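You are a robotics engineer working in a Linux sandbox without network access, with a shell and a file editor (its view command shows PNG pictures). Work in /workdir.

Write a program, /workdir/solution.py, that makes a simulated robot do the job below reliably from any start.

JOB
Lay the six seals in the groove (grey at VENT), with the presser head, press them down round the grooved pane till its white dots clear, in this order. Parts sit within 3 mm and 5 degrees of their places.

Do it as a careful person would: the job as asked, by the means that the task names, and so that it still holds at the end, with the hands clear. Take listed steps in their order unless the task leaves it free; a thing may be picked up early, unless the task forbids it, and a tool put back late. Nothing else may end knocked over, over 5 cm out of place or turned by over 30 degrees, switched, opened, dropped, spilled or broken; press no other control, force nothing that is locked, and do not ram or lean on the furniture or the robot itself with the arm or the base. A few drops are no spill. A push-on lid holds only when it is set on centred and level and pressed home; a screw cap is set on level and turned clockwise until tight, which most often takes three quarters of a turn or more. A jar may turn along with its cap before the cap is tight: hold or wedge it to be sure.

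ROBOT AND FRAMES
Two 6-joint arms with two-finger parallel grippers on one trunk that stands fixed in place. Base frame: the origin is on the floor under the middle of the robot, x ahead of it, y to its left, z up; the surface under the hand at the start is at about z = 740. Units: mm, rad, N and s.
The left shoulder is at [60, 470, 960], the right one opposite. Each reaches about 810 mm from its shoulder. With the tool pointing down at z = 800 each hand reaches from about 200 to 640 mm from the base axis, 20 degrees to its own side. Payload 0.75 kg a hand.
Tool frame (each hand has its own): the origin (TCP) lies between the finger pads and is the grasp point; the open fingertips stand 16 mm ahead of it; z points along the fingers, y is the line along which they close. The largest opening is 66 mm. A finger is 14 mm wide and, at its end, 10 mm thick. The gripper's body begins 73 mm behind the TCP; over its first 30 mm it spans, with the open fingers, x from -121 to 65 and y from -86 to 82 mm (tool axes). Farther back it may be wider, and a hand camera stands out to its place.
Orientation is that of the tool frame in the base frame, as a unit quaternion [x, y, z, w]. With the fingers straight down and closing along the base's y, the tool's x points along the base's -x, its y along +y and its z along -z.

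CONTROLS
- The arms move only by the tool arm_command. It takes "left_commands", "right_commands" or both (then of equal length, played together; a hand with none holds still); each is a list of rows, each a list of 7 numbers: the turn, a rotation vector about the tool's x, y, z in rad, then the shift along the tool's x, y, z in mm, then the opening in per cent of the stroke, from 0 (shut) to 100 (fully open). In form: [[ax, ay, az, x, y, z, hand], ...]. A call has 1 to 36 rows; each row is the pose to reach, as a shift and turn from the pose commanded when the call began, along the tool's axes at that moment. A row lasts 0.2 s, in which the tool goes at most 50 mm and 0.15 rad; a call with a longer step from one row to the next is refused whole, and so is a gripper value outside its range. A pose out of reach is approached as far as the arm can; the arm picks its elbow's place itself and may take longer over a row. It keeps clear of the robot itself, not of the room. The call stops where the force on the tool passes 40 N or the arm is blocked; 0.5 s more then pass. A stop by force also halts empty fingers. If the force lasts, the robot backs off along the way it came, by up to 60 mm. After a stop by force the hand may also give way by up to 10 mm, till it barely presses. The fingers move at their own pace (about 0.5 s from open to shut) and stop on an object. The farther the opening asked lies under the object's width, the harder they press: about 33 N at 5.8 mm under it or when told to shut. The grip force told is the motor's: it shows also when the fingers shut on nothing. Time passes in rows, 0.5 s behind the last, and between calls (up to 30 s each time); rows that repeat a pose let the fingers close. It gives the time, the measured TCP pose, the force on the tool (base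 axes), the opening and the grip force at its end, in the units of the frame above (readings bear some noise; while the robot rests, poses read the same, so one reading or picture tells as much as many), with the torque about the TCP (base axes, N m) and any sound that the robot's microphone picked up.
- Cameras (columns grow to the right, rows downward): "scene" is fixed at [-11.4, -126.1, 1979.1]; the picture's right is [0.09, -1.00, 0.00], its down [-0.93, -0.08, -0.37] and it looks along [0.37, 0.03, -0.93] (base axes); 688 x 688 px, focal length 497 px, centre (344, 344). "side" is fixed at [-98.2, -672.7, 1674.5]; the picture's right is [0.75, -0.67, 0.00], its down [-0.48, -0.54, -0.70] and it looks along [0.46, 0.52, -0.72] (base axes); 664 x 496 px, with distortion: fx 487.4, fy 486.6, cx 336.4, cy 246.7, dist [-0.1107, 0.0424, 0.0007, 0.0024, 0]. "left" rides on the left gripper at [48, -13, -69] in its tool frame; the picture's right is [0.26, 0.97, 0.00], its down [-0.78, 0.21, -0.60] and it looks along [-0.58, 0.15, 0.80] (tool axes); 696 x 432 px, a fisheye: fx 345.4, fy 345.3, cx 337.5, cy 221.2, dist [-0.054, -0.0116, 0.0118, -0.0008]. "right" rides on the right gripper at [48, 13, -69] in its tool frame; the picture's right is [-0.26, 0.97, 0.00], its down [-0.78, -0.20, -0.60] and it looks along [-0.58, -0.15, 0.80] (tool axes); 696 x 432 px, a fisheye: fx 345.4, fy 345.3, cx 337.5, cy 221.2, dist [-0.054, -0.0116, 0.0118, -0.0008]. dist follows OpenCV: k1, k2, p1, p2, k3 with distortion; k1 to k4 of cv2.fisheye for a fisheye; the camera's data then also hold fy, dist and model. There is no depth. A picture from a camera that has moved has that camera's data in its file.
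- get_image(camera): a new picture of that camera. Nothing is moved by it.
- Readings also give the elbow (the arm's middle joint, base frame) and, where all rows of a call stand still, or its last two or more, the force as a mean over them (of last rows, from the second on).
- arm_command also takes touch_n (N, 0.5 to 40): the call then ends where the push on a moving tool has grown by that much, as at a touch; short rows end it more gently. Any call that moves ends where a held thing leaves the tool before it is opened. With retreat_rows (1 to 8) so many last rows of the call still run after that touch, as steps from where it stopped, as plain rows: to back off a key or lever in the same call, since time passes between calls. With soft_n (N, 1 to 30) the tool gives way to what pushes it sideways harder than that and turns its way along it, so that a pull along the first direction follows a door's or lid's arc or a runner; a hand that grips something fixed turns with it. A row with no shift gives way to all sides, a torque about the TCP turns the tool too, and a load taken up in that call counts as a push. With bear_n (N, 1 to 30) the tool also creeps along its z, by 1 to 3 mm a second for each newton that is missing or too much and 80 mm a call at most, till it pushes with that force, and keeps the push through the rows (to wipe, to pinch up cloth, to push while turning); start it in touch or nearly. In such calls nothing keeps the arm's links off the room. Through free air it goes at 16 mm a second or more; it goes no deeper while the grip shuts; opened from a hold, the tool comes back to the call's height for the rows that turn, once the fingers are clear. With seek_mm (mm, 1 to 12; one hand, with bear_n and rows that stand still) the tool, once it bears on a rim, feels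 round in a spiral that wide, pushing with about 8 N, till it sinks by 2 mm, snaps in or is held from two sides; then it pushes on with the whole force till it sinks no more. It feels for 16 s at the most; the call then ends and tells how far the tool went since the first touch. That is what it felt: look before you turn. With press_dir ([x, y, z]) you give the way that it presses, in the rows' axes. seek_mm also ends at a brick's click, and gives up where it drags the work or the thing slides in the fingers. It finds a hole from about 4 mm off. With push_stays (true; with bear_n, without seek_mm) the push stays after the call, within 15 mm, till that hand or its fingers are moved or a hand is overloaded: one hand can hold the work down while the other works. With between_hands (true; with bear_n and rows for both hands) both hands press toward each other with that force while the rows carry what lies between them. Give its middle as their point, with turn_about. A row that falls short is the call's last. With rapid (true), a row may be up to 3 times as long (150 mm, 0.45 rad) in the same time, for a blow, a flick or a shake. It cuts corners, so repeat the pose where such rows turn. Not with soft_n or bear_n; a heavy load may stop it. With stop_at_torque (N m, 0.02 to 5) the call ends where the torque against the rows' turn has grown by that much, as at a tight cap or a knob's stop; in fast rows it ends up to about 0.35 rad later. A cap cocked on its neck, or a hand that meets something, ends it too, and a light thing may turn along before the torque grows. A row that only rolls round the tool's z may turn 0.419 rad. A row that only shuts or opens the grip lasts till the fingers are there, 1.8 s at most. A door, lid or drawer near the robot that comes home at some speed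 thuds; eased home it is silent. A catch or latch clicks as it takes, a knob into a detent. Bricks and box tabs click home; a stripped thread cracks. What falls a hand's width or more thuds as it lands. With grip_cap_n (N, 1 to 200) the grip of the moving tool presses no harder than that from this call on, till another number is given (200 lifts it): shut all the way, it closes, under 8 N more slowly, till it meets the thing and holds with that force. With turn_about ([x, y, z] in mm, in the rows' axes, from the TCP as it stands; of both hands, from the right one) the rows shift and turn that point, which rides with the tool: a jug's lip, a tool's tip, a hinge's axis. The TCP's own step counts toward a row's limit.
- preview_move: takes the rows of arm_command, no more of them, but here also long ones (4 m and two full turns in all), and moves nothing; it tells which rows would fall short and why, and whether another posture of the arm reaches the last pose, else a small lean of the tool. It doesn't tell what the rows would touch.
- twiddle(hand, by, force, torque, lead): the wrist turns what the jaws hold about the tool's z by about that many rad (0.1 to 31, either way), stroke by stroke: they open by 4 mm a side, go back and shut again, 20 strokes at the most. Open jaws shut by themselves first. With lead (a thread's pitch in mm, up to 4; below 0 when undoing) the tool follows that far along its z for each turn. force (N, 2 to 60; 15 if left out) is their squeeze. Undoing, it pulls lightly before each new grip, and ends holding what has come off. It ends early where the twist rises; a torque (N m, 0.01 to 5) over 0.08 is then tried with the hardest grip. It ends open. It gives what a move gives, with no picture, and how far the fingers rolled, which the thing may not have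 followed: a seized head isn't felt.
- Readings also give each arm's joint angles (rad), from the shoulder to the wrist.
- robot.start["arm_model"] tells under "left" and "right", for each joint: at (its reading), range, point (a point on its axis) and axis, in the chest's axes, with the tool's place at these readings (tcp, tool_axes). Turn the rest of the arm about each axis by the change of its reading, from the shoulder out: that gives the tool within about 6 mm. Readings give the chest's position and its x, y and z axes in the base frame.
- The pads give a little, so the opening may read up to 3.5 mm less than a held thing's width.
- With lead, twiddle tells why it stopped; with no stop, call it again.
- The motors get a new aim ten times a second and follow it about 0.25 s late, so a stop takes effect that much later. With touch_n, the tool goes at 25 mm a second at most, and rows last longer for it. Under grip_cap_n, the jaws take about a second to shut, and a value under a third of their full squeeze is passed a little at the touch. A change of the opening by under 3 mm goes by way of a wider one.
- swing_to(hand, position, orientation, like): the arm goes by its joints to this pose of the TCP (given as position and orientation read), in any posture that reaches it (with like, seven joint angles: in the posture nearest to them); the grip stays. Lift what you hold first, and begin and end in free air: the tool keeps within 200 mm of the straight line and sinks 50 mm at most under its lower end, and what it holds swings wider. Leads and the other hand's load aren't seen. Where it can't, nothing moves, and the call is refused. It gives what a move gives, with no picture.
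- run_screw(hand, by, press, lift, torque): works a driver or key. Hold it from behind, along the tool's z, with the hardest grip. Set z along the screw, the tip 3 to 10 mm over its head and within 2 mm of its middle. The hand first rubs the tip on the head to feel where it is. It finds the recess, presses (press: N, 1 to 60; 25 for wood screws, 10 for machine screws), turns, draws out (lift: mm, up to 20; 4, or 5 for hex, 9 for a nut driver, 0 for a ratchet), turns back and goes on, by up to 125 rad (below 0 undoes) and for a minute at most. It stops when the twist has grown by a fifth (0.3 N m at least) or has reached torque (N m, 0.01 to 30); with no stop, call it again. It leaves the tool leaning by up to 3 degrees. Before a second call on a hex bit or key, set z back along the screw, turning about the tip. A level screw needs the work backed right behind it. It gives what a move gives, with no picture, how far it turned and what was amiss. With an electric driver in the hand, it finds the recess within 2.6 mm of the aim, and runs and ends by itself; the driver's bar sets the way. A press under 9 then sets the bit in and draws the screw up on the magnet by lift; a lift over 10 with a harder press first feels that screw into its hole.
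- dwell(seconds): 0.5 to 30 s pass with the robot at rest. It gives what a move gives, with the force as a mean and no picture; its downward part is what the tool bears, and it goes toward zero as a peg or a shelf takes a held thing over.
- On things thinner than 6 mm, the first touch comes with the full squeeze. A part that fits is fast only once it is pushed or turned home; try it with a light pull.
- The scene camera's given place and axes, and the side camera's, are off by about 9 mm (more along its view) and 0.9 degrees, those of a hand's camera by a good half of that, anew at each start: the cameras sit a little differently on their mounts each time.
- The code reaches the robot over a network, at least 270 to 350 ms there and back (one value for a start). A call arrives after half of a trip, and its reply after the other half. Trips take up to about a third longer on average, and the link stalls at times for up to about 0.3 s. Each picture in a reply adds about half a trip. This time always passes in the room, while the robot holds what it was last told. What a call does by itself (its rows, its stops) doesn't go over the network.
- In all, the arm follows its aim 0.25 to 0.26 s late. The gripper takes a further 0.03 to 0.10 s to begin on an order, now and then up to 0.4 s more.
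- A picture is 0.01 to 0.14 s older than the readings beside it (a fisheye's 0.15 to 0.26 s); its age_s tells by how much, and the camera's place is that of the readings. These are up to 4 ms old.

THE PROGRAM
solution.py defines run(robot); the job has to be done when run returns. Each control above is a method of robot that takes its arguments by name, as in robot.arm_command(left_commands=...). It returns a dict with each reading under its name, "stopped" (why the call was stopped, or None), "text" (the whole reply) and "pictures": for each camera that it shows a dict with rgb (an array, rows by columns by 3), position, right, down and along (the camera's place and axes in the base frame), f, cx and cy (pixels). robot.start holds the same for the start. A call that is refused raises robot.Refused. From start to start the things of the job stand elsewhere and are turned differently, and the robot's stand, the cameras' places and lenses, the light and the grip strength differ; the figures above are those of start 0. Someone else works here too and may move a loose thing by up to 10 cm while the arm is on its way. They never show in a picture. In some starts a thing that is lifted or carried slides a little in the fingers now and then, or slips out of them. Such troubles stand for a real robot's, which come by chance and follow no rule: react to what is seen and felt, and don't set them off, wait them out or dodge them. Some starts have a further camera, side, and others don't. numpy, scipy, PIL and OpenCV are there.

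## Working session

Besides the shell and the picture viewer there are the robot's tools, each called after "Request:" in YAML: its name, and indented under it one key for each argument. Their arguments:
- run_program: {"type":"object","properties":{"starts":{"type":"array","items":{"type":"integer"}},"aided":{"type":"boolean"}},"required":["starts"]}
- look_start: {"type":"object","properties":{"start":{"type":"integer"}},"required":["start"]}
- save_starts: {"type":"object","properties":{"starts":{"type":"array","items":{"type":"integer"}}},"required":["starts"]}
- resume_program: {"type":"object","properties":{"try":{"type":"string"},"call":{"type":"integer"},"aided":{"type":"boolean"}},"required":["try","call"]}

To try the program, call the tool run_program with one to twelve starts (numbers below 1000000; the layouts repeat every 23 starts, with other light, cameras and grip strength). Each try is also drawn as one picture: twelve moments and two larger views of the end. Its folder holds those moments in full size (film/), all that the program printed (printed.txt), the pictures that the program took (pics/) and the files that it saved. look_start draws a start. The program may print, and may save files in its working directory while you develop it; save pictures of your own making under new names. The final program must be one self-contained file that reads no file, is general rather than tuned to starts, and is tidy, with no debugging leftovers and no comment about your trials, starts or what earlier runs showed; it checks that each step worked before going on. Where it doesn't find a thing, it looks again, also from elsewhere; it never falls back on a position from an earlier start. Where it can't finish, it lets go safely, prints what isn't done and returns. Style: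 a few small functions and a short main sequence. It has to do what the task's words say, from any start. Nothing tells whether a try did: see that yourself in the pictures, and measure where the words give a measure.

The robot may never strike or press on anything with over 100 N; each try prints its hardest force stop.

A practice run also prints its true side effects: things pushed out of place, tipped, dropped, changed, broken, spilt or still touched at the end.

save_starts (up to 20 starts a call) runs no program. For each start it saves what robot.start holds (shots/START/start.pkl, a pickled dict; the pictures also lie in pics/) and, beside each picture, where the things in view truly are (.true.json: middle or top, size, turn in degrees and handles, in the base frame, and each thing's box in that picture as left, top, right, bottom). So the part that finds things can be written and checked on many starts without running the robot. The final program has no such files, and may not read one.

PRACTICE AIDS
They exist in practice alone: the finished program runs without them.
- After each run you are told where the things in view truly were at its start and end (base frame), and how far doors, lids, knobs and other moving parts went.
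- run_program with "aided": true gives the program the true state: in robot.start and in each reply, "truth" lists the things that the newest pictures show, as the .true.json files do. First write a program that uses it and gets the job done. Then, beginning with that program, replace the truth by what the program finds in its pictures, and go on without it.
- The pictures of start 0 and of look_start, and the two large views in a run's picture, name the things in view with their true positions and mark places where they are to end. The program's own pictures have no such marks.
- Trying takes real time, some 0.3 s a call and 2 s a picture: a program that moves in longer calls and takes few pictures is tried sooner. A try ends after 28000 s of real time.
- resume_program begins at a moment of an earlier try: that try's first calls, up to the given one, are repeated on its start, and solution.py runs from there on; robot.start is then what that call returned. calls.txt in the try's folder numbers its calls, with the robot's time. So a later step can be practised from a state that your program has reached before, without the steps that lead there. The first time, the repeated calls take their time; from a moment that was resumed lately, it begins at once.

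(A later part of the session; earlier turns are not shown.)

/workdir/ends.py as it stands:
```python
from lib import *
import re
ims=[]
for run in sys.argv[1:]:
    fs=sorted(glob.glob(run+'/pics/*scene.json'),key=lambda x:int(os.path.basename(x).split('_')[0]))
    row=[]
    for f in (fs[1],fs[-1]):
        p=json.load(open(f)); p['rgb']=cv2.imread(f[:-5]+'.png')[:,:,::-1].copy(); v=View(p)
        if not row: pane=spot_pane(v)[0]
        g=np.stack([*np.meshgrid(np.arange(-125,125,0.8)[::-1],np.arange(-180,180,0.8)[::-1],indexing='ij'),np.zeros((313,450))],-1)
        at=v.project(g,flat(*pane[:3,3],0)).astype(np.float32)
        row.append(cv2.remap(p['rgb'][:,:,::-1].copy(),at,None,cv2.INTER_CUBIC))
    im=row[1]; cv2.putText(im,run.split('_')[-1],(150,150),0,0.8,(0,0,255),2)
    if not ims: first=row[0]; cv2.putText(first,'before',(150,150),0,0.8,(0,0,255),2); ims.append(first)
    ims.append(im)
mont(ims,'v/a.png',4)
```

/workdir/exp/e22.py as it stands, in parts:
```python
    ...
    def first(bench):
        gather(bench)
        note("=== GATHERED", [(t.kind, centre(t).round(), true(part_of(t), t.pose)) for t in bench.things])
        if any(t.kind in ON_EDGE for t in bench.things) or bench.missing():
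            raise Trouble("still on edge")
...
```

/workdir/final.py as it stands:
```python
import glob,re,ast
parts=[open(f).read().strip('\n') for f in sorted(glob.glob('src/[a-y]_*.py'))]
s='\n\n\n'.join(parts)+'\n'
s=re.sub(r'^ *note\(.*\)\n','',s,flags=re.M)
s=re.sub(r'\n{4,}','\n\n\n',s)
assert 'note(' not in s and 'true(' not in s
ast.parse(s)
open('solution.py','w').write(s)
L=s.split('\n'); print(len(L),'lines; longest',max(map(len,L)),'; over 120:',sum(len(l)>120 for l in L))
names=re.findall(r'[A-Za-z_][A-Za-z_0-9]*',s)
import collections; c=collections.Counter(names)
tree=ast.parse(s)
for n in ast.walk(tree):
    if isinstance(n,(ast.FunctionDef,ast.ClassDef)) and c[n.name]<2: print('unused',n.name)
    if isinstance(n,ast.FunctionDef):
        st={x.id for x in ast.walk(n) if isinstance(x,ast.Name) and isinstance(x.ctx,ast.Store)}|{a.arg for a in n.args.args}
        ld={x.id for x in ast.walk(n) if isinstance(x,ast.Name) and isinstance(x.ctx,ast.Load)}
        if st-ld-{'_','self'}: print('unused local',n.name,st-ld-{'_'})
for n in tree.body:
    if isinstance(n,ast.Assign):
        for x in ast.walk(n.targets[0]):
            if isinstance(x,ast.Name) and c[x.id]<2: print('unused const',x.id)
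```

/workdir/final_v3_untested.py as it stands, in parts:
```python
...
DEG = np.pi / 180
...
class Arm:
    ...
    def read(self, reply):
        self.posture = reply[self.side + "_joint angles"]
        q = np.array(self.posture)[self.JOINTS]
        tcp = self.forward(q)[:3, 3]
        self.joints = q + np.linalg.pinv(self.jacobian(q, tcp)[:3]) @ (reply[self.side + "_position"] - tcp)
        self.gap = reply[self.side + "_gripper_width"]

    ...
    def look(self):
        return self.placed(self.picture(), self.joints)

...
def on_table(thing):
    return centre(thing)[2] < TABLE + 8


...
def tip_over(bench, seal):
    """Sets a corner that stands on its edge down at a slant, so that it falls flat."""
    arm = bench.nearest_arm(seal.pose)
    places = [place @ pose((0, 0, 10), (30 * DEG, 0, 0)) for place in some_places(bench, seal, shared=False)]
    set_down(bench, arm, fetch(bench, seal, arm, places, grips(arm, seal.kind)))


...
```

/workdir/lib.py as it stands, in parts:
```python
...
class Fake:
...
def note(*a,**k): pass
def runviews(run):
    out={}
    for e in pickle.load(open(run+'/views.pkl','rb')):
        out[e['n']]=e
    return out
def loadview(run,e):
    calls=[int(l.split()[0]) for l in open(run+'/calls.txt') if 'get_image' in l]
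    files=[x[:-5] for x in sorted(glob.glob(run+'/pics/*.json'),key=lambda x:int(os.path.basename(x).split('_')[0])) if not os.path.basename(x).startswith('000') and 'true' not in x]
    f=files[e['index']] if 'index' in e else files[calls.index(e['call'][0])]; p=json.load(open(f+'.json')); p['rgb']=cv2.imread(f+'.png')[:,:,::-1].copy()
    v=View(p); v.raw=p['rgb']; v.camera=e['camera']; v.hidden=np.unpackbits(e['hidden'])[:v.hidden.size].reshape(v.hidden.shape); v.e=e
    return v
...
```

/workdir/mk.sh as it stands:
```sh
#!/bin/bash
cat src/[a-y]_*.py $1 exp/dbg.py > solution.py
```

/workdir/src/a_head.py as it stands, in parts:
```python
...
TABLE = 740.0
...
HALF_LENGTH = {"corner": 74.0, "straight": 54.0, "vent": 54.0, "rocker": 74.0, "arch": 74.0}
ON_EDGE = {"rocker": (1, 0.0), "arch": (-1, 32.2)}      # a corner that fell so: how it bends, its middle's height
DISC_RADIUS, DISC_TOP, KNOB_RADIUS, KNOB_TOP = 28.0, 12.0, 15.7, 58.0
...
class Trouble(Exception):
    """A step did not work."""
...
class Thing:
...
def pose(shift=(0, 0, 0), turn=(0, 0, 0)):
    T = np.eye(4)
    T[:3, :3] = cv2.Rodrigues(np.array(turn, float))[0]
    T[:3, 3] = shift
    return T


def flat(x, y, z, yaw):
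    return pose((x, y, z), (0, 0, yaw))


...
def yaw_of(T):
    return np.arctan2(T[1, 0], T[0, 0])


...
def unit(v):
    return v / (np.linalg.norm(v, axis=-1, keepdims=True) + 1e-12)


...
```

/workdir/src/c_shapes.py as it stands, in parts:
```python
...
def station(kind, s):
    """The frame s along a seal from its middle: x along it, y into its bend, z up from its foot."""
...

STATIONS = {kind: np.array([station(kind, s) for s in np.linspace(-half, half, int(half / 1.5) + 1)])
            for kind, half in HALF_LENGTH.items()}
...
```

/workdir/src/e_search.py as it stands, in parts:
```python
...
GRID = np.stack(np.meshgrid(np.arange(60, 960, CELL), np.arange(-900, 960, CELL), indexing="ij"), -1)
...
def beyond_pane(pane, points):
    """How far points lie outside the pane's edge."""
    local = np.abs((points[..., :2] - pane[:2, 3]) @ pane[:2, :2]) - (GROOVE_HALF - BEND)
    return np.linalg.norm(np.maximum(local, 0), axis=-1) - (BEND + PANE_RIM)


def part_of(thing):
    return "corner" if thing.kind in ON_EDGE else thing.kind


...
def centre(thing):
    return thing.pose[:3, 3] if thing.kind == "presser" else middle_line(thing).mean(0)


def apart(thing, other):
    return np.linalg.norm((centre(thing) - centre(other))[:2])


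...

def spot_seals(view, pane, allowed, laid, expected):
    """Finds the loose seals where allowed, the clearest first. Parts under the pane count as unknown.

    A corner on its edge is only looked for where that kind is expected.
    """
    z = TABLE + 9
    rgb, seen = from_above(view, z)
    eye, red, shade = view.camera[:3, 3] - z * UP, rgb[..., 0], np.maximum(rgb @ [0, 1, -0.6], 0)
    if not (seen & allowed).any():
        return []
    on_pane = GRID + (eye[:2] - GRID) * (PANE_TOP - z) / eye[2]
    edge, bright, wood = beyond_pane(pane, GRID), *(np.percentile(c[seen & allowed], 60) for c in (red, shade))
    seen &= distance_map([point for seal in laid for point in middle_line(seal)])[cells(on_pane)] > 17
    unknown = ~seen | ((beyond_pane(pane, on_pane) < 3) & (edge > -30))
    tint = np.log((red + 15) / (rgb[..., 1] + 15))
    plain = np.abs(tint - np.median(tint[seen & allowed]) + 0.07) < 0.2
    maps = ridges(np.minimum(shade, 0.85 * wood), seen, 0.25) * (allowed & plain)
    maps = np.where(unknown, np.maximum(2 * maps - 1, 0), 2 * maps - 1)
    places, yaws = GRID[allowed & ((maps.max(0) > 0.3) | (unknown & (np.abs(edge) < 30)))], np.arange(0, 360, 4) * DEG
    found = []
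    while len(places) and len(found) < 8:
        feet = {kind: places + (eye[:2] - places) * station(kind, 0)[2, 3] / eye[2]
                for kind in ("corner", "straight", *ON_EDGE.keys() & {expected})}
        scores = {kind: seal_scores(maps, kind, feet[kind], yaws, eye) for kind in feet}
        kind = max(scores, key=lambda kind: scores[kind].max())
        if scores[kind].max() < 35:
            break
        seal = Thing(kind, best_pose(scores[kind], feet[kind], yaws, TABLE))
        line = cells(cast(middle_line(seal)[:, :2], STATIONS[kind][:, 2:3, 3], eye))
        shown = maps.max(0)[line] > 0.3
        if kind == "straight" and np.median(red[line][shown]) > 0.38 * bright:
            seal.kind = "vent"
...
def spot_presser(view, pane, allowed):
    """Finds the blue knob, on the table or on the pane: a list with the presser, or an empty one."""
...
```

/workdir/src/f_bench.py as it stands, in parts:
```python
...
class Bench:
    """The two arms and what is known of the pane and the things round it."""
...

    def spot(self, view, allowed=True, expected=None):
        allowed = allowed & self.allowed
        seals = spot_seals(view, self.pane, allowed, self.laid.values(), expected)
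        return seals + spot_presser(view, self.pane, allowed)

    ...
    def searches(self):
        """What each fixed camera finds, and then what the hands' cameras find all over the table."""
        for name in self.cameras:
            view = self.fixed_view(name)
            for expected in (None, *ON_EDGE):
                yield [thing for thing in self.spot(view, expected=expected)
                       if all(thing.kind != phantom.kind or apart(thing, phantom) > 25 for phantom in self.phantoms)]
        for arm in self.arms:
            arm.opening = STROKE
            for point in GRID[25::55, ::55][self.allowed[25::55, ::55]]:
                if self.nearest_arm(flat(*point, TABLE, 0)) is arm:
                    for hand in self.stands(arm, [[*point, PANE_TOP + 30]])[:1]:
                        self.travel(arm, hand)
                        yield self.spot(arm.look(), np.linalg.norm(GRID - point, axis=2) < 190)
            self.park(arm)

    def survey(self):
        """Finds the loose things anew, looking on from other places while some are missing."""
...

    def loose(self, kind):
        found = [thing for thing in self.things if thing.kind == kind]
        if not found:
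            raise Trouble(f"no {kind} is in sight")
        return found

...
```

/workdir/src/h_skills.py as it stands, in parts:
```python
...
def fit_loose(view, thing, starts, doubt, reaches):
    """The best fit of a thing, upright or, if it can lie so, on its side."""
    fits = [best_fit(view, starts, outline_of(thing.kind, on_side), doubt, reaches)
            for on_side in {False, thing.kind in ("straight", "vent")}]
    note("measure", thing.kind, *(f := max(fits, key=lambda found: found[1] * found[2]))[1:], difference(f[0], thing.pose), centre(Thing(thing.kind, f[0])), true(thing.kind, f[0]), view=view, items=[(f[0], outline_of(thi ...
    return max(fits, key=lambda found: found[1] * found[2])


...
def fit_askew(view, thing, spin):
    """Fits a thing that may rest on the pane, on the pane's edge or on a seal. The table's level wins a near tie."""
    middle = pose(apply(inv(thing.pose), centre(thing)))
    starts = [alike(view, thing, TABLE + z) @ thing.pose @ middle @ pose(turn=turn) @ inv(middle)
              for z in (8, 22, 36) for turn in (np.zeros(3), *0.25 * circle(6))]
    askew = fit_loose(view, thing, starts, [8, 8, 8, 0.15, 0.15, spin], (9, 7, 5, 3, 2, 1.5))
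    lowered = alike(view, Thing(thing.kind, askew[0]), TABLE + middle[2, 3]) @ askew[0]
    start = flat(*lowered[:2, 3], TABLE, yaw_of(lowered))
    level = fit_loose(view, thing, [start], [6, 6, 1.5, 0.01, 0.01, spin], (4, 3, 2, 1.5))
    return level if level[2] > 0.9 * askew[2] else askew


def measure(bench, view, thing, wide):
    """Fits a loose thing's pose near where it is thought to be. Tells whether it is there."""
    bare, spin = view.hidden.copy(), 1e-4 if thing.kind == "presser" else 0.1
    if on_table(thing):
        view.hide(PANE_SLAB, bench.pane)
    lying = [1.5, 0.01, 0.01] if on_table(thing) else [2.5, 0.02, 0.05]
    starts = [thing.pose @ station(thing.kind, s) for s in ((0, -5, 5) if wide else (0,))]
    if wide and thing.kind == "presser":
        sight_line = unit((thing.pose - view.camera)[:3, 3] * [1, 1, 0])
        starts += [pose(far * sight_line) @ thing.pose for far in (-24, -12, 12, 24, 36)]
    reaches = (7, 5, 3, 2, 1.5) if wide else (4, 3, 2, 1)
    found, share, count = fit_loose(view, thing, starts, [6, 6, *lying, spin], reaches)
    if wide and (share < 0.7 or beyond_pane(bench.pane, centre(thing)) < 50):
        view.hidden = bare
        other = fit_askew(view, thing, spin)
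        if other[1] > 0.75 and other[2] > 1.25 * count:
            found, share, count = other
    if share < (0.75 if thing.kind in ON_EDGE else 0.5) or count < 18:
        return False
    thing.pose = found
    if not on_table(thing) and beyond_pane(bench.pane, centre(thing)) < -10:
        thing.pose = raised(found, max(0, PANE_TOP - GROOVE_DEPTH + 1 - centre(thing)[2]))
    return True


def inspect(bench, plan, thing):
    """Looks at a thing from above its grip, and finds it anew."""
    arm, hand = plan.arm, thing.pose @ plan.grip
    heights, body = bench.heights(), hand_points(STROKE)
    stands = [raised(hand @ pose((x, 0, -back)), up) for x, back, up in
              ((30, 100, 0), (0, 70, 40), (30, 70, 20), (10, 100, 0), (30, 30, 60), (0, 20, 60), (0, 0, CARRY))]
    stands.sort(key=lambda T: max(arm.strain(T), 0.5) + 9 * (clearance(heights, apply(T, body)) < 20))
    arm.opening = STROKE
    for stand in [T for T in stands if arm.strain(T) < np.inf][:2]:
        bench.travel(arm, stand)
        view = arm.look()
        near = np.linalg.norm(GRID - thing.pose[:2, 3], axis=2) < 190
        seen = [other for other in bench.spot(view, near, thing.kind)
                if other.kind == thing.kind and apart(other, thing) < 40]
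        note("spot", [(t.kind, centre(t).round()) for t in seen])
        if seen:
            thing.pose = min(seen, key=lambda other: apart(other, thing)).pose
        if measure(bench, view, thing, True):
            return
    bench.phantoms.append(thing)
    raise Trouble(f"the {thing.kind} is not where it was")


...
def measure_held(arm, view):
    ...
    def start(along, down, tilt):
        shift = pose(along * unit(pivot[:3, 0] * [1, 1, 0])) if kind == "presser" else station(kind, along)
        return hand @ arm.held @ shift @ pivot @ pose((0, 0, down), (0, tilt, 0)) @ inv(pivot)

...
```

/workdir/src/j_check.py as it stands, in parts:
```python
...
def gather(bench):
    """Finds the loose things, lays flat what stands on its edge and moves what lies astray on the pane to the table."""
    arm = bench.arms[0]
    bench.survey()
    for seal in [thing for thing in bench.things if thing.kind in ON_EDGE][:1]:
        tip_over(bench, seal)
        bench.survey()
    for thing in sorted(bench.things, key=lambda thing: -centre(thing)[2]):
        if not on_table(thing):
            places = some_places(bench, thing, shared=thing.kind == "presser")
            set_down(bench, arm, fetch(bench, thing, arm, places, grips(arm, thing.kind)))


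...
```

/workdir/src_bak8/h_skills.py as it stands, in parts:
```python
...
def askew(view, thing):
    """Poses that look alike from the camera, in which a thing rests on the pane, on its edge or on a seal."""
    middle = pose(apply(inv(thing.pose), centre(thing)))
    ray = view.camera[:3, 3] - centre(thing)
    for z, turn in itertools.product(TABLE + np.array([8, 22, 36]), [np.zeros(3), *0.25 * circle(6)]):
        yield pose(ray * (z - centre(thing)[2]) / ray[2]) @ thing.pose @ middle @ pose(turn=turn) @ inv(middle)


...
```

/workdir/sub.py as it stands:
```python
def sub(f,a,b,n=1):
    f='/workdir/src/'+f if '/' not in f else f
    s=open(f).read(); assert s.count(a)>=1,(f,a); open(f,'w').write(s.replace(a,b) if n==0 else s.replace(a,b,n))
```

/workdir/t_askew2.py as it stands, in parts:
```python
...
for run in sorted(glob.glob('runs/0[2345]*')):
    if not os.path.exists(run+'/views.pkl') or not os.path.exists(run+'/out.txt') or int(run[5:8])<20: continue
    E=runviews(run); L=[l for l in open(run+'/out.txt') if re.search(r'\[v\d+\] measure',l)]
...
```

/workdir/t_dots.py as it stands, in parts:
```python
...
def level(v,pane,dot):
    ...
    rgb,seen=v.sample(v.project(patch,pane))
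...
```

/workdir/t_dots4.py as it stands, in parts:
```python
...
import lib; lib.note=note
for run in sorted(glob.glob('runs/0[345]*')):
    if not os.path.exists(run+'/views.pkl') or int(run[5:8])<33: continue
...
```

```bash
cd /workdir && cp -r src src_bak9 && cat > /tmp/p.py <<'EOF'
from sub import sub
sub('c_shapes.py','''STATIONS = {kind''','''def lengthwise(kind, s):
    """The move of a thing by s along itself, on the level."""
    return station("corner" if kind == "corner" else "straight", s)


STATIONS = {kind''')
sub('h_skills.py','''    starts = [thing.pose @ station(thing.kind, s) for s in ((0, -5, 5) if wide else (0,))]
''','''    starts = [thing.pose @ lengthwise(thing.kind, s) for s in ((0, -5, 5, -14, 14, -26, 26) if wide else (0,))]
''')
sub('h_skills.py','''    if wide and (share < 0.7 or beyond_pane(bench.pane, centre(thing)) < 50):''',
'''    if wide and thing.kind not in ON_EDGE and (share < 0.7 or beyond_pane(bench.pane, centre(thing)) < 50):''')
sub('h_skills.py','''(0.75 if thing.kind in ON_EDGE else 0.5)''','''(0.65 if thing.kind in ON_EDGE else 0.5)''')
sub('h_skills.py','''        shift = pose(along * unit(pivot[:3, 0] * [1, 1, 0])) if kind == "presser" else station(kind, along)''',
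'''        shift = pose(along * unit(pivot[:3, 0] * [1, 1, 0])) if kind == "presser" else lengthwise(kind, along)''')
sub('h_skills.py','''def inspect(bench, plan, thing):
    """Looks at a thing from above its grip, and finds it anew."""''','''def find_as(bench, view, thing, kind):
    """Searches a picture for that kind of thing near where a thing was. Gives it, measured, or None."""
    near = np.linalg.norm(GRID - thing.pose[:2, 3], axis=2) < 190
    seen = [other for other in bench.spot(view, near, (kind,) if kind in ON_EDGE else LYING)
            if other.kind == kind and apart(other, thing) < 40]
    note("spot", [(t.kind, centre(t).round()) for t in seen])
    found = min(seen, key=lambda other: apart(other, thing), default=Thing(kind, thing.pose))
    return found if measure(bench, view, found, True) else None


def inspect(bench, plan, thing):
    """Looks at a thing from above its grip, and finds it anew. From afar, a corner on its edge can look flat."""''')
sub('h_skills.py','''        view = arm.look()
        near = np.linalg.norm(GRID - thing.pose[:2, 3], axis=2) < 190
        seen = [other for other in bench.spot(view, near, thing.kind)
                if other.kind == thing.kind and apart(other, thing) < 40]
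        note("spot", [(t.kind, centre(t).round()) for t in seen])
        if seen:
            thing.pose = min(seen, key=lambda other: apart(other, thing)).pose
        if measure(bench, view, thing, True):
            return
''','''        view = arm.look()
        if found := find_as(bench, view, thing, thing.kind):
            thing.pose = found.pose
            return
        for kind in ("corner", *ON_EDGE) if part_of(thing) == "corner" else ():
            if kind != thing.kind and (found := find_as(bench, view, thing, kind)):
                thing.kind, thing.pose = kind, found.pose
                raise Trouble("a corner lies otherwise than it seemed to")
''')
sub('e_search.py','''def spot_seals(view, pane, allowed, laid, expected):
    """Finds the loose seals where allowed, the clearest first. Parts under the pane count as unknown.

    A corner on its edge is only looked for where that kind is expected.
    """''','''def spot_seals(view, pane, allowed, laid, kinds):
    """Finds loose seals of these shapes where allowed, the clearest first. Parts under the pane count as unknown."""''')
sub('e_search.py','''        feet = {kind: places + (eye[:2] - places) * station(kind, 0)[2, 3] / eye[2]
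                for kind in ("corner", "straight", *ON_EDGE.keys() & {expected})}
''','''        feet = {kind: places + (eye[:2] - places) * station(kind, 0)[2, 3] / eye[2] for kind in kinds}
''')
sub('a_head.py','''ON_EDGE = {''','''LYING = ("corner", "straight")          # the shapes of seals that lie flat
ON_EDGE = {''')
sub('f_bench.py','''    def spot(self, view, allowed=True, expected=None):
        allowed = allowed & self.allowed
        seals = spot_seals(view, self.pane, allowed, self.laid.values(), expected)
        return seals + spot_presser(view, self.pane, allowed)''','''    def spot(self, view, allowed=True, kinds=LYING):
        allowed = allowed & self.allowed
        return spot_seals(view, self.pane, allowed, self.laid.values(), kinds) + spot_presser(view, self.pane, allowed)''')
sub('f_bench.py','''            for expected in (None, *ON_EDGE):
                yield [thing for thing in self.spot(view, expected=expected)''','''            for kinds in (LYING, *(LYING + (kind,) for kind in ON_EDGE)):
                yield [thing for thing in self.spot(view, kinds=kinds)''')
sub('f_bench.py','''    def loose(self, kind):''','''    def standing(self):
        return [thing for thing in self.things if thing.kind in ON_EDGE and thing not in self.phantoms]

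    def loose(self, kind):''')
sub('j_check.py','''    """Finds the loose things, lays flat what stands on its edge and moves what lies astray on the pane to the table."""
    arm = bench.arms[0]
    bench.survey()
    for seal in [thing for thing in bench.things if thing.kind in ON_EDGE][:1]:
        tip_over(bench, seal)
''','''    """Finds the loose things, tips over what stands on its edge and moves what lies astray on the pane to the table."""
    arm = bench.arms[0]
    if not bench.standing():
        bench.survey()
    for seal in bench.standing()[:1]:
        tip_over(bench, seal)
''')
EOF
python3 /tmp/p.py && python3 final.py
cat > t_edge3.py <<'EOF'
from lib import *
import re
class B: pass
for run in ['runs/054_start1','runs/054_start3','runs/054_start6']:
    E=runviews(run); L=open(run+'/out.txt').read().split('\n')
    b=Bench(Fake(int(run.split('start')[1]))); b.laid={}
    sol=[l for l in L if ' solve ' in l][-1]; xy=[float(x) for x in re.findall(r'-?\d+\.?\d*',sol[sol.index('['):])[:2]]
    b.pane=[e for e in E.values() if e['tag']=='SEATED'][0]['items'][1][0]; b.allowed=np.ones(GRID.shape[:2],bool)
    done=set()
    for l in L:
        m=re.search(r'\[v(\d+)\] measure (\w+) ([\d.]+)',l)
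        if not m: continue
        e=E[int(m.group(1))]
        if e['index'] in done: continue
        done.add(e['index'])
        if float(m.group(3))>0.5 : continue
        T=e['items'][0][0].copy(); T=flat(*T[:2,3],TABLE,yaw_of(T)); th=Thing(m.group(2),T)
        out=[]
        for kind in ('corner','rocker','arch'):
            v=loadview(run,e); rec=[]
            globals()['note']=lambda *a,**k: None
            import lib; lib.note=lambda *a,**k: rec.append(a) 
            f=lib.find_as(b,v,th,kind)
            ms=[a for a in rec if a[0]=='measure']
            out.append('%s %s %.2f %d %s'%(kind,'OK' if f else '--',ms[0][2],ms[0][3],centre(f).round() if f else ''))
        print(run[5:],m.group(1),m.group(2),centre(th).round(),' | '.join(out),flush=True)
        if len(done)>26: break
EOF
timeout 570 python3 t_edge3.py
```

```text
1698 lines; longest 120 ; over 120: 0
unused run
054_start1 48 corner [569.  44. 740.] corner -- 0.20 20  | rocker -- 0.37 41  | arch -- 0.15 17 
054_start1 51 corner [565.  39. 740.] corner -- 0.27 22  | rocker -- 0.40 24  | arch OK 0.74 70 [565.  46. 757.]
054_start1 54 corner [573.  42. 740.] corner -- 0.20 20  | rocker -- 0.31 34  | arch OK 0.68 75 [563.  44. 759.]
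054_start1 57 corner [563.  40. 740.] corner OK 0.25 21 [532.  12. 750.] | rocker -- 0.24 24  | arch OK 0.81 80 [562.  43. 760.]
054_start1 60 corner [601.  77. 740.] corner -- 0.20 22  | rocker -- 0.14 15  | arch -- 0.20 20 
054_start1 63 corner [584.  66. 740.] corner -- 0.18 20  | rocker -- 0.13 13  | arch -- 0.20 22 
054_start1 66 corner [609.  73. 740.] corner OK 0.36 26 [521.  42. 785.] | rocker -- 0.17 15  | arch -- 0.17 17 
054_start1 69 corner [594.  63. 740.] corner OK 0.19 21 [575.  42. 759.] | rocker -- 0.09 10  | arch -- 0.15 14 
054_start1 72 corner [614.  61. 740.] corner -- 0.36 40  | rocker -- 0.23 24  | arch -- 0.18 17 
054_start1 75 corner [596.  62. 740.] corner -- 0.23 25  | rocker -- 0.13 14  | arch -- 0.14 13 
054_start1 78 corner [573.  43. 740.] corner -- 0.18 20  | rocker -- 0.30 33  | arch -- 0.21 23 
054_start1 81 corner [563.  39. 740.] corner -- 0.27 23  | rocker -- 0.23 23  | arch OK 0.80 80 [564.  44. 758.]
054_start1 84 corner [604.  63. 740.] corner -- 0.38 30  | rocker -- 0.24 20  | arch -- 0.17 19 
054_start1 87 corner [577.  48. 740.] corner -- 0.23 25  | rocker -- 0.18 19  | arch -- 0.14 15 
054_start1 90 corner [618.  59. 740.] corner OK 0.68 46 [624.  78. 742.] | rocker -- 0.19 20  | arch -- 0.18 17 
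054_start1 93 corner [596.  57. 740.] corner -- 0.28 31  | rocker -- 0.20 19  | arch -- 0.12 10 
054_start1 96 corner [576.  51. 740.] corner OK 0.22 18 [522.  48. 779.] | rocker -- 0.24 26  | arch OK 0.93 77 [560.  44. 760.]
054_start1 99 corner [582.  37. 740.] corner -- 0.28 30  | rocker -- 0.17 19  | arch OK 0.90 99 [561.  44. 760.]
054_start1 102 corner [572.  51. 740.] corner OK 0.26 25 [578.  42. 762.] | rocker -- 0.23 23  | arch OK 0.89 98 [560.  45. 762.]
054_start3 20 corner [537. 407. 740.] corner OK 0.99 109 [506. 406. 740.] | rocker -- 0.32 35  | arch -- 0.19 17 
054_start3 48 corner [587.   6. 740.] corner -- 0.21 23  | rocker -- 0.19 21  | arch OK 0.69 76 [586.   2. 761.]
054_start3 51 corner [586.   6. 740.] corner -- 0.23 17  | rocker -- 0.54 30  | arch OK 0.73 68 [587.   5. 759.]
054_start3 54 arch [577.  -9. 760.] corner -- 0.18 19  | rocker -- 0.55 60  | arch OK 0.75 83 [587.   3. 759.]
054_start3 57 arch [591.  18. 760.] corner -- 0.23 16  | rocker -- 0.36 25  | arch OK 0.75 62 [586.   4. 759.]
054_start3 60 arch [594.  20. 760.] corner -- 0.25 14  | rocker -- 0.26 24  | arch OK 0.73 59 [588.   6. 759.]
054_start3 61 arch [577.  -8. 760.] corner -- 0.17 17  | rocker -- 0.51 44  | arch OK 0.75 82 [584.   0. 762.]
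054_start3 64 arch [589.  15. 760.] corner -- 0.26 22  | rocker -- 0.37 22  | arch OK 0.75 62 [586.   4. 759.]
054_start3 67 arch [584.   3. 760.] corner -- 0.26 19  | rocker -- 0.36 40  | arch OK 0.76 68 [588.   6. 760.]
054_start3 68 arch [578.  -8. 760.] corner -- 0.19 17  | rocker -- 0.52 57  | arch OK 0.73 80 [585.   1. 761.]
054_start3 71 arch [591.  19. 760.] corner -- 0.28 24  | rocker -- 0.42 25  | arch OK 0.76 62 [586.   3. 760.]
054_start3 74 arch [599.  20. 760.] corner OK 0.19 17 [583.  10. 766.] | rocker -- 0.49 49  | arch OK 1.00 110 [587.   1. 761.]
054_start3 75 arch [576.  -6. 760.] corner -- 0.18 19  | rocker -- 0.49 44  | arch OK 0.75 83 [586.   2. 761.]
054_start3 78 arch [589.   3. 760.] corner OK 0.13 14 [593.  -3. 764.] | rocker -- 0.50 50  | arch OK 1.00 110 [586.  -0. 761.]
054_start3 79 arch [578.  -7. 760.] corner -- 0.15 16  | rocker -- 0.45 49  | arch OK 0.75 82 [587.   4. 760.]
054_start3 82 arch [585.   8. 760.] corner -- 0.34 20  | rocker -- 0.40 24  | arch OK 0.76 63 [586.   3. 760.]
054_start3 85 arch [582.  -1. 760.] corner -- 0.19 15  | rocker -- 0.60 32  | arch OK 0.76 74 [588.   6. 760.]
054_start3 86 arch [575.  -7. 760.] corner -- 0.22 20  | rocker -- 0.45 50  | arch OK 0.75 83 [582.  -3. 763.]
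054_start6 35 corner [ 415. -166.  740.] corner -- 0.21 23  | rocker OK 0.99 109 [ 403. -165.  752.] | arch -- 0.49 54 
054_start6 38 corner [ 411. -166.  740.] corner -- 0.25 27  | rocker OK 0.99 86 [ 402. -165.  752.] | arch -- 0.47 46 
054_start6 41 corner [562. 400. 740.] corner -- 0.01 1  | rocker -- 0.00 0  | arch -- 0.01 1 
054_start6 44 corner [563. 395. 740.] corner -- 0.11 8  | rocker -- 0.00 0  | arch -- 0.00 0 
054_start6 47 corner [541. 417. 740.] corner -- 0.09 8  | rocker -- 0.03 3  | arch -- 0.09 9 
054_start6 50 corner [525. 420. 740.] corner -- 0.14 11  | rocker -- 0.05 5  | arch -- 0.11 8 
```

```bash
cd /workdir && cat > /tmp/p.py <<'EOF'
from sub import sub
sub('h_skills.py','''    return level if level[2] > 0.9 * askew[2] else askew''','''    return level if level[2] > 0.9 * askew[2] or askew[0][2, 2] < np.cos(35 * DEG) else askew''')
sub('j_check.py','''    """Finds the loose things, tips over what stands on its edge and moves what lies astray on the pane to the table."""''','''    """Finds the loose things, tips over what stands on its edge and moves what lies astray on the pane off it."""''')
EOF
python3 /tmp/p.py && python3 final.py
cat > t_wide.py <<'EOF'
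from lib import *
import re, lib
n=0
for run in sorted(glob.glob('runs/0[345]*')):
    if not os.path.exists(run+'/views.pkl') or not os.path.exists(run+'/out.txt') or int(run[5:8])<34: continue
    E=runviews(run); L=open(run+'/out.txt').read().split('\n')
    for a,l in zip(L,L[1:]):
        m=re.search(r'\[v(\d+)\] measure (\w+) ([\d.]+) (\d+)',l)
        if not m or ' spot ' not in a or float(m.group(3))<0.5 or m.group(2) in ('presser','arch','rocker'): continue
        e=E[int(m.group(1))]
        try: v=loadview(run,e)
        except Exception: continue
        th=Thing(m.group(2),e['items'][0][0]); lying=[1.5,.01,.01] if on_table(th) else [2.5,.02,.05]
        f=fit_loose(v,th,[th.pose@lengthwise(th.kind,s) for s in (0,-14,14,-26,26)],[6,6,*lying,.1],(7,5,3,2,1.5)); n+=1
        d=np.linalg.norm(centre(Thing(th.kind,f[0]))-centre(th))
        if d>3: print(run[5:],m.group(1),th.kind,m.group(3),m.group(4),centre(th).round(),'->','%.2f %d'%f[1:],centre(Thing(th.kind,f[0])).round(),l[l.find('TRUE'):][:40] if 'TRUE' in l else '',flush=True)
print(n)
EOF
timeout 570 python3 t_wide.py
```

```text
1698 lines; longest 120 ; over 120: 0
unused run
034_start56 42 corner 1.00 74 [556.   2. 740.] -> 1.00 74 [558.  -8. 740.] TRUE [555.0, 6.0, 748.0] yaw -70.0 tilt 
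040_start79 46 corner 0.94 103 [321.  16. 739.] -> 0.97 107 [320.  19. 739.] TRUE [328.0, 19.0, 748.0] yaw -66.0 tilt
040_start79 59 corner 0.92 101 [382.  75. 767.] -> 0.96 106 [382.  75. 771.] TRUE [389.0, 78.0, 775.0] yaw -48.0 tilt
040_start80 59 corner 0.90 99 [315. 220. 771.] -> 0.95 104 [318. 217. 772.] TRUE [321.0, 217.0, 775.0] yaw 136.0 til
044_start100 44 corner 0.95 105 [542. -12. 742.] -> 0.93 102 [546. -13. 741.] TRUE [539.0, -15.0, 748.0] yaw -178.0 ti
050_start121 38 corner 0.61 34 [466. 426. 740.] -> 1.00 39 [461. 422. 741.] TRUE [457.0, 425.0, 748.0] yaw 174.0 til
054_start10 53 corner 0.81 51 [533.  36. 740.] -> 0.91 79 [553.  12. 739.] TRUE [555.0, 6.0, 748.0] yaw -70.0 tilt 
054_start10 72 corner 0.77 85 [372.  96. 771.] -> 0.99 109 [375.  90. 769.] TRUE [382.0, 91.0, 778.0] yaw 111.0 tilt
054_start3 30 corner 0.97 107 [387. -60. 742.] -> 0.95 104 [391. -59. 740.] TRUE [383.0, -59.0, 748.0] yaw -158.0 ti
054_start6 53 corner 0.67 39 [468. 426. 741.] -> 0.98 40 [461. 423. 741.] TRUE [457.0, 425.0, 748.0] yaw 174.0 til
054_start6 104 corner 0.67 56 [385. 159. 772.] -> 0.85 57 [399. 141. 774.] TRUE [389.0, 147.0, 775.0] yaw -46.0 til
054_start6 144 corner 0.66 55 [384. 156. 769.] -> 0.97 72 [399. 139. 772.] TRUE [391.0, 146.0, 775.0] yaw -44.0 til
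411
```

```bash
cd /workdir && cat > /tmp/p.py <<'EOF'
from sub import sub
sub('h_skills.py','''    lying = [1.5, 0.01, 0.01] if on_table(thing) else [2.5, 0.02, 0.05]
    starts = [thing.pose @ lengthwise(thing.kind, s) for s in ((0, -5, 5, -14, 14, -26, 26) if wide else (0,))]
''','''    doubt = [6, 6, 1.5, 0.01, 0.01, spin] if on_table(thing) else [6, 6, 2.5, 0.02, 0.05, spin]
    starts = [thing.pose @ lengthwise(thing.kind, s) for s in ((0, -5, 5) if wide else (0,))]
''')
sub('h_skills.py','''    found, share, count = fit_loose(view, thing, starts, [6, 6, *lying, spin], reaches)
''','''    found, share, count = fit_loose(view, thing, starts, doubt, reaches)
    if wide and share < 0.85:
        starts += [thing.pose @ lengthwise(thing.kind, s) for s in (-14, 14, -26, 26)]
        found, share, count = fit_loose(view, thing, starts, doubt, reaches)
''')
EOF
python3 /tmp/p.py && python3 final.py && ./mk.sh exp/e23.py
```

```text
1701 lines; longest 120 ; over 120: 0
unused run
```

Request:
run_program:
  starts: [1,3,12]
  aided: true

```text
start 1: the program ran to its end; ended at 1464 s after 679 calls; force stops 0; side effects: none; picture: runs/055_start1/film.png
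truly, at the start (base frame, mm): corner seal middle [545.0, 45.0, 748.0], turned 163.0 degrees; corner seal middle [520.0, 470.0, 748.0], turned -126.0 degrees; corner seal middle [346.0, 445.0, 748.0], turned -155.0 degrees; corner seal middle [414.0, -38.0, 748.0], turned 159.0 degrees; straight seal middle [349.0, -124.0, 748.0], turned 178.0 degrees; vent seal middle [409.0, 608.0, 748.0], turned -33.0 degrees; presser head middle [616.0, -58.0, 769.0], turned -143.0 degrees; grooved pane middle [449.0, 260.0, 766.0], turned -90.0 degrees
truly, at the end (base frame, mm): corner seal middle [391.0, 146.0, 774.0], turned 135.0 degrees; corner seal middle [507.0, 373.0, 774.0], turned -45.0 degrees; corner seal middle [391.0, 374.0, 774.0], turned 44.0 degrees; corner seal middle [508.0, 147.0, 774.0], turned -134.0 degrees; straight seal middle [539.0, 260.0, 774.0], turned 90.0 degrees; vent seal middle [359.0, 260.0, 774.0], turned 90.0 degrees; presser head middle [619.0, -59.0, 769.0], turned -139.0 degrees; grooved pane middle [449.0, 260.0, 766.0], turned -90.0 degrees
Trouble in seal_pane: a corner lies otherwise than it seemed to
Trouble in seal_pane: the corner has slid in the fingers

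start 3: the program ran to its end; ended at 1298 s after 615 calls; force stops 0; side effects: none; picture: runs/055_start3/film.png
truly, at the start (base frame, mm): corner seal middle [573.0, 12.0, 748.0], turned 154.0 degrees; corner seal middle [537.0, 403.0, 748.0], turned -30.0 degrees; corner seal middle [328.0, 356.0, 748.0], turned 20.0 degrees; corner seal middle [383.0, -59.0, 748.0], turned -158.0 degrees; straight seal middle [376.0, -176.0, 748.0], turned 9.0 degrees; vent seal middle [387.0, 489.0, 748.0], turned 119.0 degrees; presser head middle [663.0, -163.0, 769.0], turned 118.0 degrees; grooved pane middle [449.0, 189.0, 766.0], turned -90.0 degrees
truly, at the end (base frame, mm): corner seal middle [391.0, 75.0, 774.0], turned 136.0 degrees; corner seal middle [507.0, 303.0, 774.0], turned -45.0 degrees; corner seal middle [508.0, 77.0, 774.0], turned -134.0 degrees; corner seal middle [390.0, 302.0, 774.0], turned 45.0 degrees; straight seal middle [538.0, 190.0, 774.0], turned 90.0 degrees; vent seal middle [358.0, 189.0, 774.0], turned -90.0 degrees; presser head middle [666.0, -162.0, 769.0], turned 118.0 degrees; grooved pane middle [449.0, 189.0, 766.0], turned -90.0 degrees
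Trouble in seal_pane: a corner lies otherwise than it seemed to

start 12: the program ran to its end; ended at 1462 s after 706 calls; force stops 0; side effects: none; picture: runs/055_start12/film.png
truly, at the start (base frame, mm): corner seal middle [512.0, -13.0, 748.0], turned 163.0 degrees; corner seal middle [566.0, 477.0, 748.0], turned 52.0 degrees; corner seal middle [368.0, 376.0, 748.0], turned 163.0 degrees; corner seal middle [330.0, 45.0, 748.0], turned -80.0 degrees; straight seal middle [386.0, -146.0, 748.0], turned 10.0 degrees; vent seal middle [337.0, 503.0, 748.0], turned -149.0 degrees; presser head middle [586.0, -131.0, 769.0], turned -56.0 degrees; grooved pane middle [449.0, 189.0, 766.0], turned -90.0 degrees; seal leaflet middle [797.0, 189.0, 873.0], turned -90.0 degrees
truly, at the end (base frame, mm): corner seal middle [391.0, 76.0, 774.0], turned 135.0 degrees; corner seal middle [507.0, 302.0, 774.0], turned -45.0 degrees; corner seal middle [391.0, 302.0, 774.0], turned 45.0 degrees; corner seal middle [507.0, 76.0, 774.0], turned -135.0 degrees; straight seal middle [539.0, 189.0, 774.0], turned 90.0 degrees; vent seal middle [359.0, 188.0, 774.0], turned 90.0 degrees; presser head middle [589.0, -129.0, 769.0], turned -61.0 degrees; grooved pane middle [449.0, 189.0, 766.0], turned -90.0 degrees
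Trouble in seal_pane: the corner has slid in the fingers
```

```bash
cd /workdir && python3 ends.py runs/055_* runs/054_start6 runs/054_start10; for s in 1 3 12; do echo "== $s"; grep -E "STOOD|STAND|TROUBLE|PLAN (rocker|arch)|OFFERED|SOUND|=== PRESS" runs/055_start$s/out.txt | cut -c1-170; done
```

```text
== 1
#52 t141 [v16] OFFERED [344.16   9.3  988.81]
#71 t184  === STOOD arch [480.    24.   760.49] TRUE [481.0, 33.0, 762.0] yaw 0.0 tilt 90 z [740.0, 784.0]
#126 t289  TROUBLE a corner lies otherwise than it seemed to ['seal_pane', 'lay_seals', 'lay_seal', 'fetch', 'inspect']
#129 t304  PLAN arch left 0.30 [-15.   0.  53.] lean -9.82 36.00 [459.  24. 750.]
#248 t550  TROUBLE the corner has slid in the fingers ['seal_pane', 'lay_seals', 'lay_seal', 'turn_over', 'fetch', 'take', 'measure_held', 'measure_held']
#382 t818 [v144] OFFERED [314.1   14.96 996.04]
#524 t1137  === PRESS [(5, 1), (3, 0), (3, 1), (1, 1), (1, 0), (4, 1), (4, 0), (0, 0), (0, 1), (2, 1), (2, 0), (5, 0)]
== 3
#54 t140 [v16] OFFERED [344.79   7.44 985.74]
#72 t177  === STOOD arch [585.     3.   760.49] TRUE [577.0, -6.0, 762.0] yaw 58.0 tilt 90 z [740.0, 784.0]
#184 t424  TROUBLE a corner lies otherwise than it seemed to ['seal_pane', 'lay_seals', 'lay_seal', 'fetch', 'inspect']
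#186 t430  PLAN arch right 1.73 [-16.   0.  54.] lean 30.55 36.00 [564. -18. 750.]
#324 t688 [v104] OFFERED [313.    12.91 994.75]
#461 t983  === PRESS [(5, 1), (3, 0), (3, 1), (1, 1), (1, 0), (4, 1), (4, 0), (0, 0), (0, 1), (2, 1), (2, 0), (5, 0)]
== 12
#56 t146 [v18] OFFERED [ 326.69   -1.77 1006.92]
#74 t184  === STOOD rocker [459.   -60.   753.54] TRUE [462.0, -49.0, 762.0] yaw 1.0 tilt 90 z [731.0, 793.0]
#80 t210  PLAN rocker right 0.47 [-6.  0. 22.] lean -6.55 36.00 [480. -60. 750.]
#287 t610  TROUBLE the corner has slid in the fingers ['seal_pane', 'lay_seals', 'lay_seal', 'turn_over', 'fetch', 'take', 'measure_held', 'measure_held']
#410 t850 [v142] OFFERED [314.06  13.32 996.4 ]
#553 t1149  === PRESS [(5, 1), (3, 0), (3, 1), (1, 1), (1, 0), (4, 1), (4, 0), (0, 0), (0, 1), (2, 1), (2, 0), (5, 0)]
```

View /workdir/v/a.png

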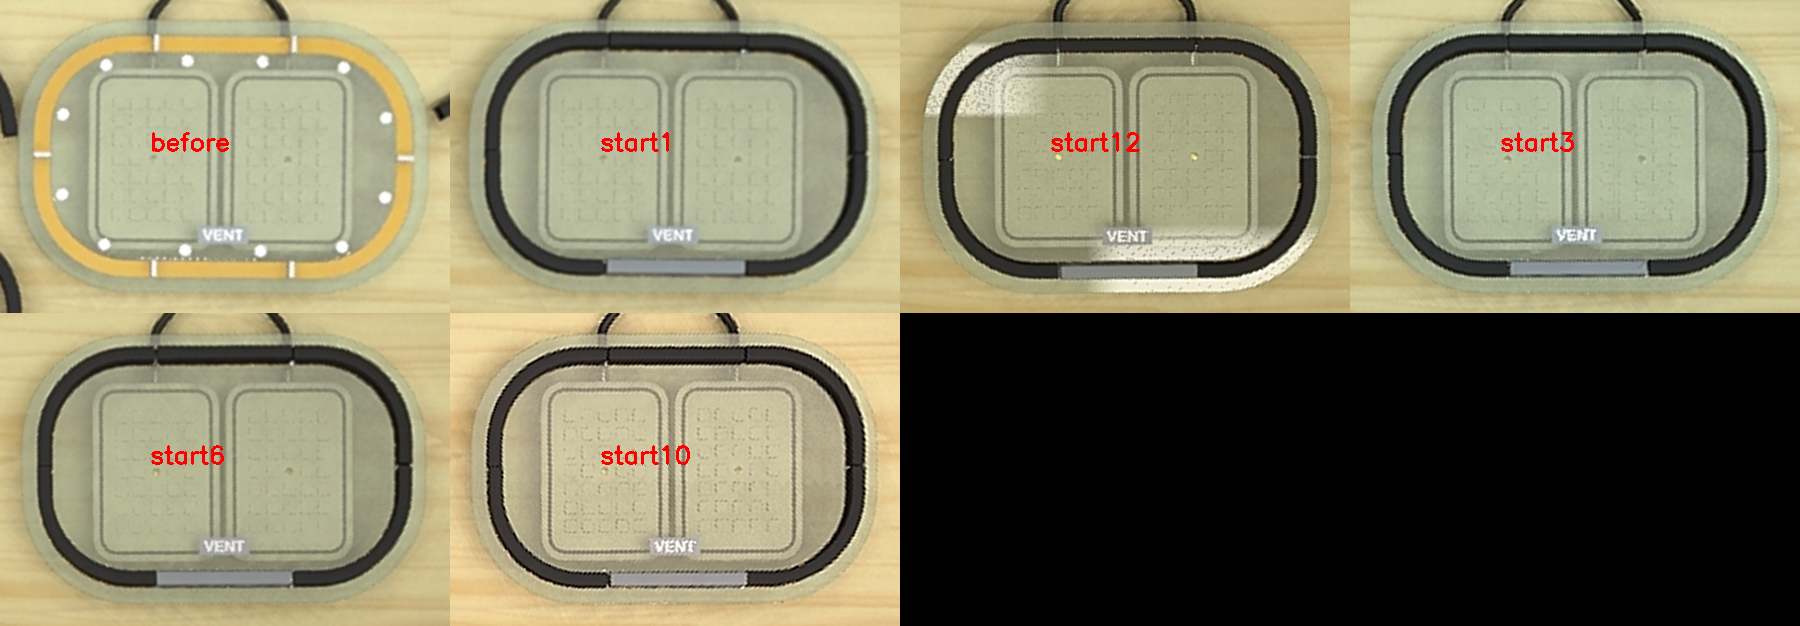

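```bash
cd /workdir && grep -vE "drive|solve| pane |fingers |SHADE" runs/055_start1/out.txt | awk '{n=substr($1,2)+0} (n>=228 && n<=275)' | sed 's/, 740.0\]/]/g; s/\.0\b//g; s/array//g' | cut -c1-200;  echo; grep -vE "drive|solve| pane |fingers |SHADE" runs/055_start12/out.txt | awk '{n=substr($1,2)+0} (n>=270 && n<=300)' | sed 's/, 740.0\]/]/g; s/\.0\b//g; s/array//g' | cut -c1-200
```

```text
#228 t509  OFF 2.20 [[2.5, 0.4, -1.7], [2.7, -0.4, -1.5], [1.9, -1, -1.5]] [ 5. -8.  9.]
#233 t519 [v85] SEATED 3 2.79 [2.79 1.43 1.3 ] TRUE [390, 148, 775] yaw -47 tilt 176 z [764, 786]
#235 t522 [v87] SEATED 3 2.81 [2.81 1.77 2.53] TRUE [390, 148, 775] yaw -47 tilt 176 z [764, 786]
#237 t526 [v89] SEATED 3 3.06 [3.06 1.49 1.39] TRUE [390, 148, 775] yaw -47 tilt 176 z [764, 786]
#239 t532  spot [('corner', ([375., 150., 770.]))]
#239 t532 [v90] measure corner 0.70 64 [ 8.75  1.39 -0.2   0.03  0.   -0.01] [383.77 150.88 769.93] TRUE [390, 148, 775] yaw -47 tilt 176 z [764, 786]
#239 t532 [v91] measure corner 0.91 73 [ 22.5  -15.7    0.24   0.02   0.01   0.29] [395.19 136.79 770.35] TRUE [390, 148, 775] yaw -47 tilt 176 z [764, 786]
#239 t532 [v92] measure corner 0.92 78 [ 10.97  -8.46 -11.24   0.09  -0.04   0.23] [384.2  143.43 759.8 ] TRUE [390, 148, 775] yaw -47 tilt 176 z [764, 786]
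#239 t532 [v93] measure corner 0.36 30 [  2.8   -5.06 -30.13   0.01   0.     0.32] [375.18 147.71 739.94] TRUE [390, 148, 775] yaw -47 tilt 176 z [764, 786]
#239 t532  PLAN corner left 1.45 [-26.   5.  22.] lean 30.00 36.00 [291.   3. 740.]
#242 t540 [v94] measure corner 0.53 49 [-9.69 10.45  1.21  0.06  0.03 -0.1 ] [386.36 146.33 771.8 ] TRUE [390, 148, 775] yaw -47 tilt 176 z [764, 786]
#246 t548  gripped 10.40 [-0.52 -0.98 -0.42]
#248 t550 [v95] held 0.96 46 [-0.78 -0.19  6.   -0.17 -3.97 -2.04]
#251 t554 [v96] held 0.94 47 [-0.1   0.16  0.93 -0.09 -0.2   0.14]
#259 t571  survey [('corner', [384, 144, 770]), ('straight', [348, -129]), ('vent', [414, 603]), ('presser', [615, -63])] {}
#262 t584  spot [('corner', ([382., 146., 770.]))]
#262 t584 [v97] measure corner 0.94 103 [ 4.97 -0.87 -0.23  0.   -0.02  0.1 ] [386.26 145.69 769.96] TRUE [386, 152, 778] yaw -46 tilt 178 z [769, 786]
#262 t584 [v98] measure corner 0.98 108 [ 4.52  0.08  6.14  0.06 -0.03  0.13] [385.55 146.88 776.87] TRUE [386, 152, 778] yaw -46 tilt 178 z [769, 786]
#262 t584 [v99] measure corner 0.46 51 [ 16.3  -12.03 -28.8   -0.01   0.     0.18] [396.9  135.22 741.14] TRUE [386, 152, 778] yaw -46 tilt 178 z [769, 786]
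#262 t584  PLAN corner left 0.00 [-0.  0. 22.] lean 0.00 36.00 [333.  87. 740.]
#264 t590 [v100] measure corner 0.99 109 [ 0.25 -0.46  1.59  0.02 -0.01  0.02] [386.33 145.42 771.8 ] TRUE [386, 152, 778] yaw -46 tilt 178 z [769, 786]
#268 t597  gripped 11.80 [-0.4   0.92  0.13]
#270 t598 [v101] held 0.95 72 [-0.98 -0.14  2.24 -0.18  0.13  2.28]
#272 t604 [v102] held 0.83 64 [ 1.66 -0.15  0.82 -0.32  0.55  3.84]

#273 t589 [v83] SEATED 3 4.29 [4.29 2.35 1.36] TRUE [389, 76, 775] yaw -45 tilt 178 z [765, 786]
#275 t592 [v85] SEATED 3 4.17 [4.17 2.4  1.41] TRUE [389, 76, 775] yaw -45 tilt 178 z [765, 786]
#277 t595 [v87] SEATED 3 4.37 [4.37 2.33 1.14] TRUE [389, 76, 775] yaw -45 tilt 178 z [765, 786]
#279 t599  spot [('corner', ([389.,  69., 770.]))]
#279 t599 [v88] measure corner 0.78 86 [ 0.82  2.44 -0.25  0.04  0.    0.17] [388.91  73.35 770.07] TRUE [389, 76, 775] yaw -45 tilt 178 z [765, 786]
#279 t599 [v89] measure corner 0.78 86 [ 0.82  2.44 -0.25  0.04  0.    0.17] [388.91  73.35 770.07] TRUE [389, 76, 775] yaw -45 tilt 178 z [765, 786]
#279 t599 [v90] measure corner 0.87 96 [ 4.67 -5.21 -9.45  0.03 -0.02  0.12] [393.21  65.2  760.94] TRUE [389, 76, 775] yaw -45 tilt 178 z [765, 786]
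#279 t599 [v91] measure corner 0.51 56 [ 22.58 -27.46 -29.16  -0.01  -0.01   0.17] [410.64  43.49 740.89] TRUE [389, 76, 775] yaw -45 tilt 178 z [765, 786]
#279 t599  PLAN corner left 0.20 [-26.   5.  22.] lean 30.00 36.00 [312. -39. 740.]
#281 t602 [v92] measure corner 0.85 82 [-0.01 -0.83  0.37  0.02 -0.01  0.01] [388.83  72.58 770.69] TRUE [389, 76, 775] yaw -45 tilt 178 z [765, 786]
#285 t609  gripped 11.30 [ 0.98 -1.69  0.65]
#287 t610 [v93] held 0.83 39 [-1.59 -0.09  4.54  0.09 -0.65 -3.66]
#290 t614 [v94] held 0.91 43 [-1.67 -0.06  1.37 -1.39  0.36 -0.95]
#298 t632  survey [('corner', [384, 71, 770]), ('straight', [393, -153]), ('vent', [342, 492]), ('presser', [594, -141])] {}
```

```bash
cd /workdir && cp -r src src_bak10 && ./mk.sh exp/none.py
```

```text
(no output)
```

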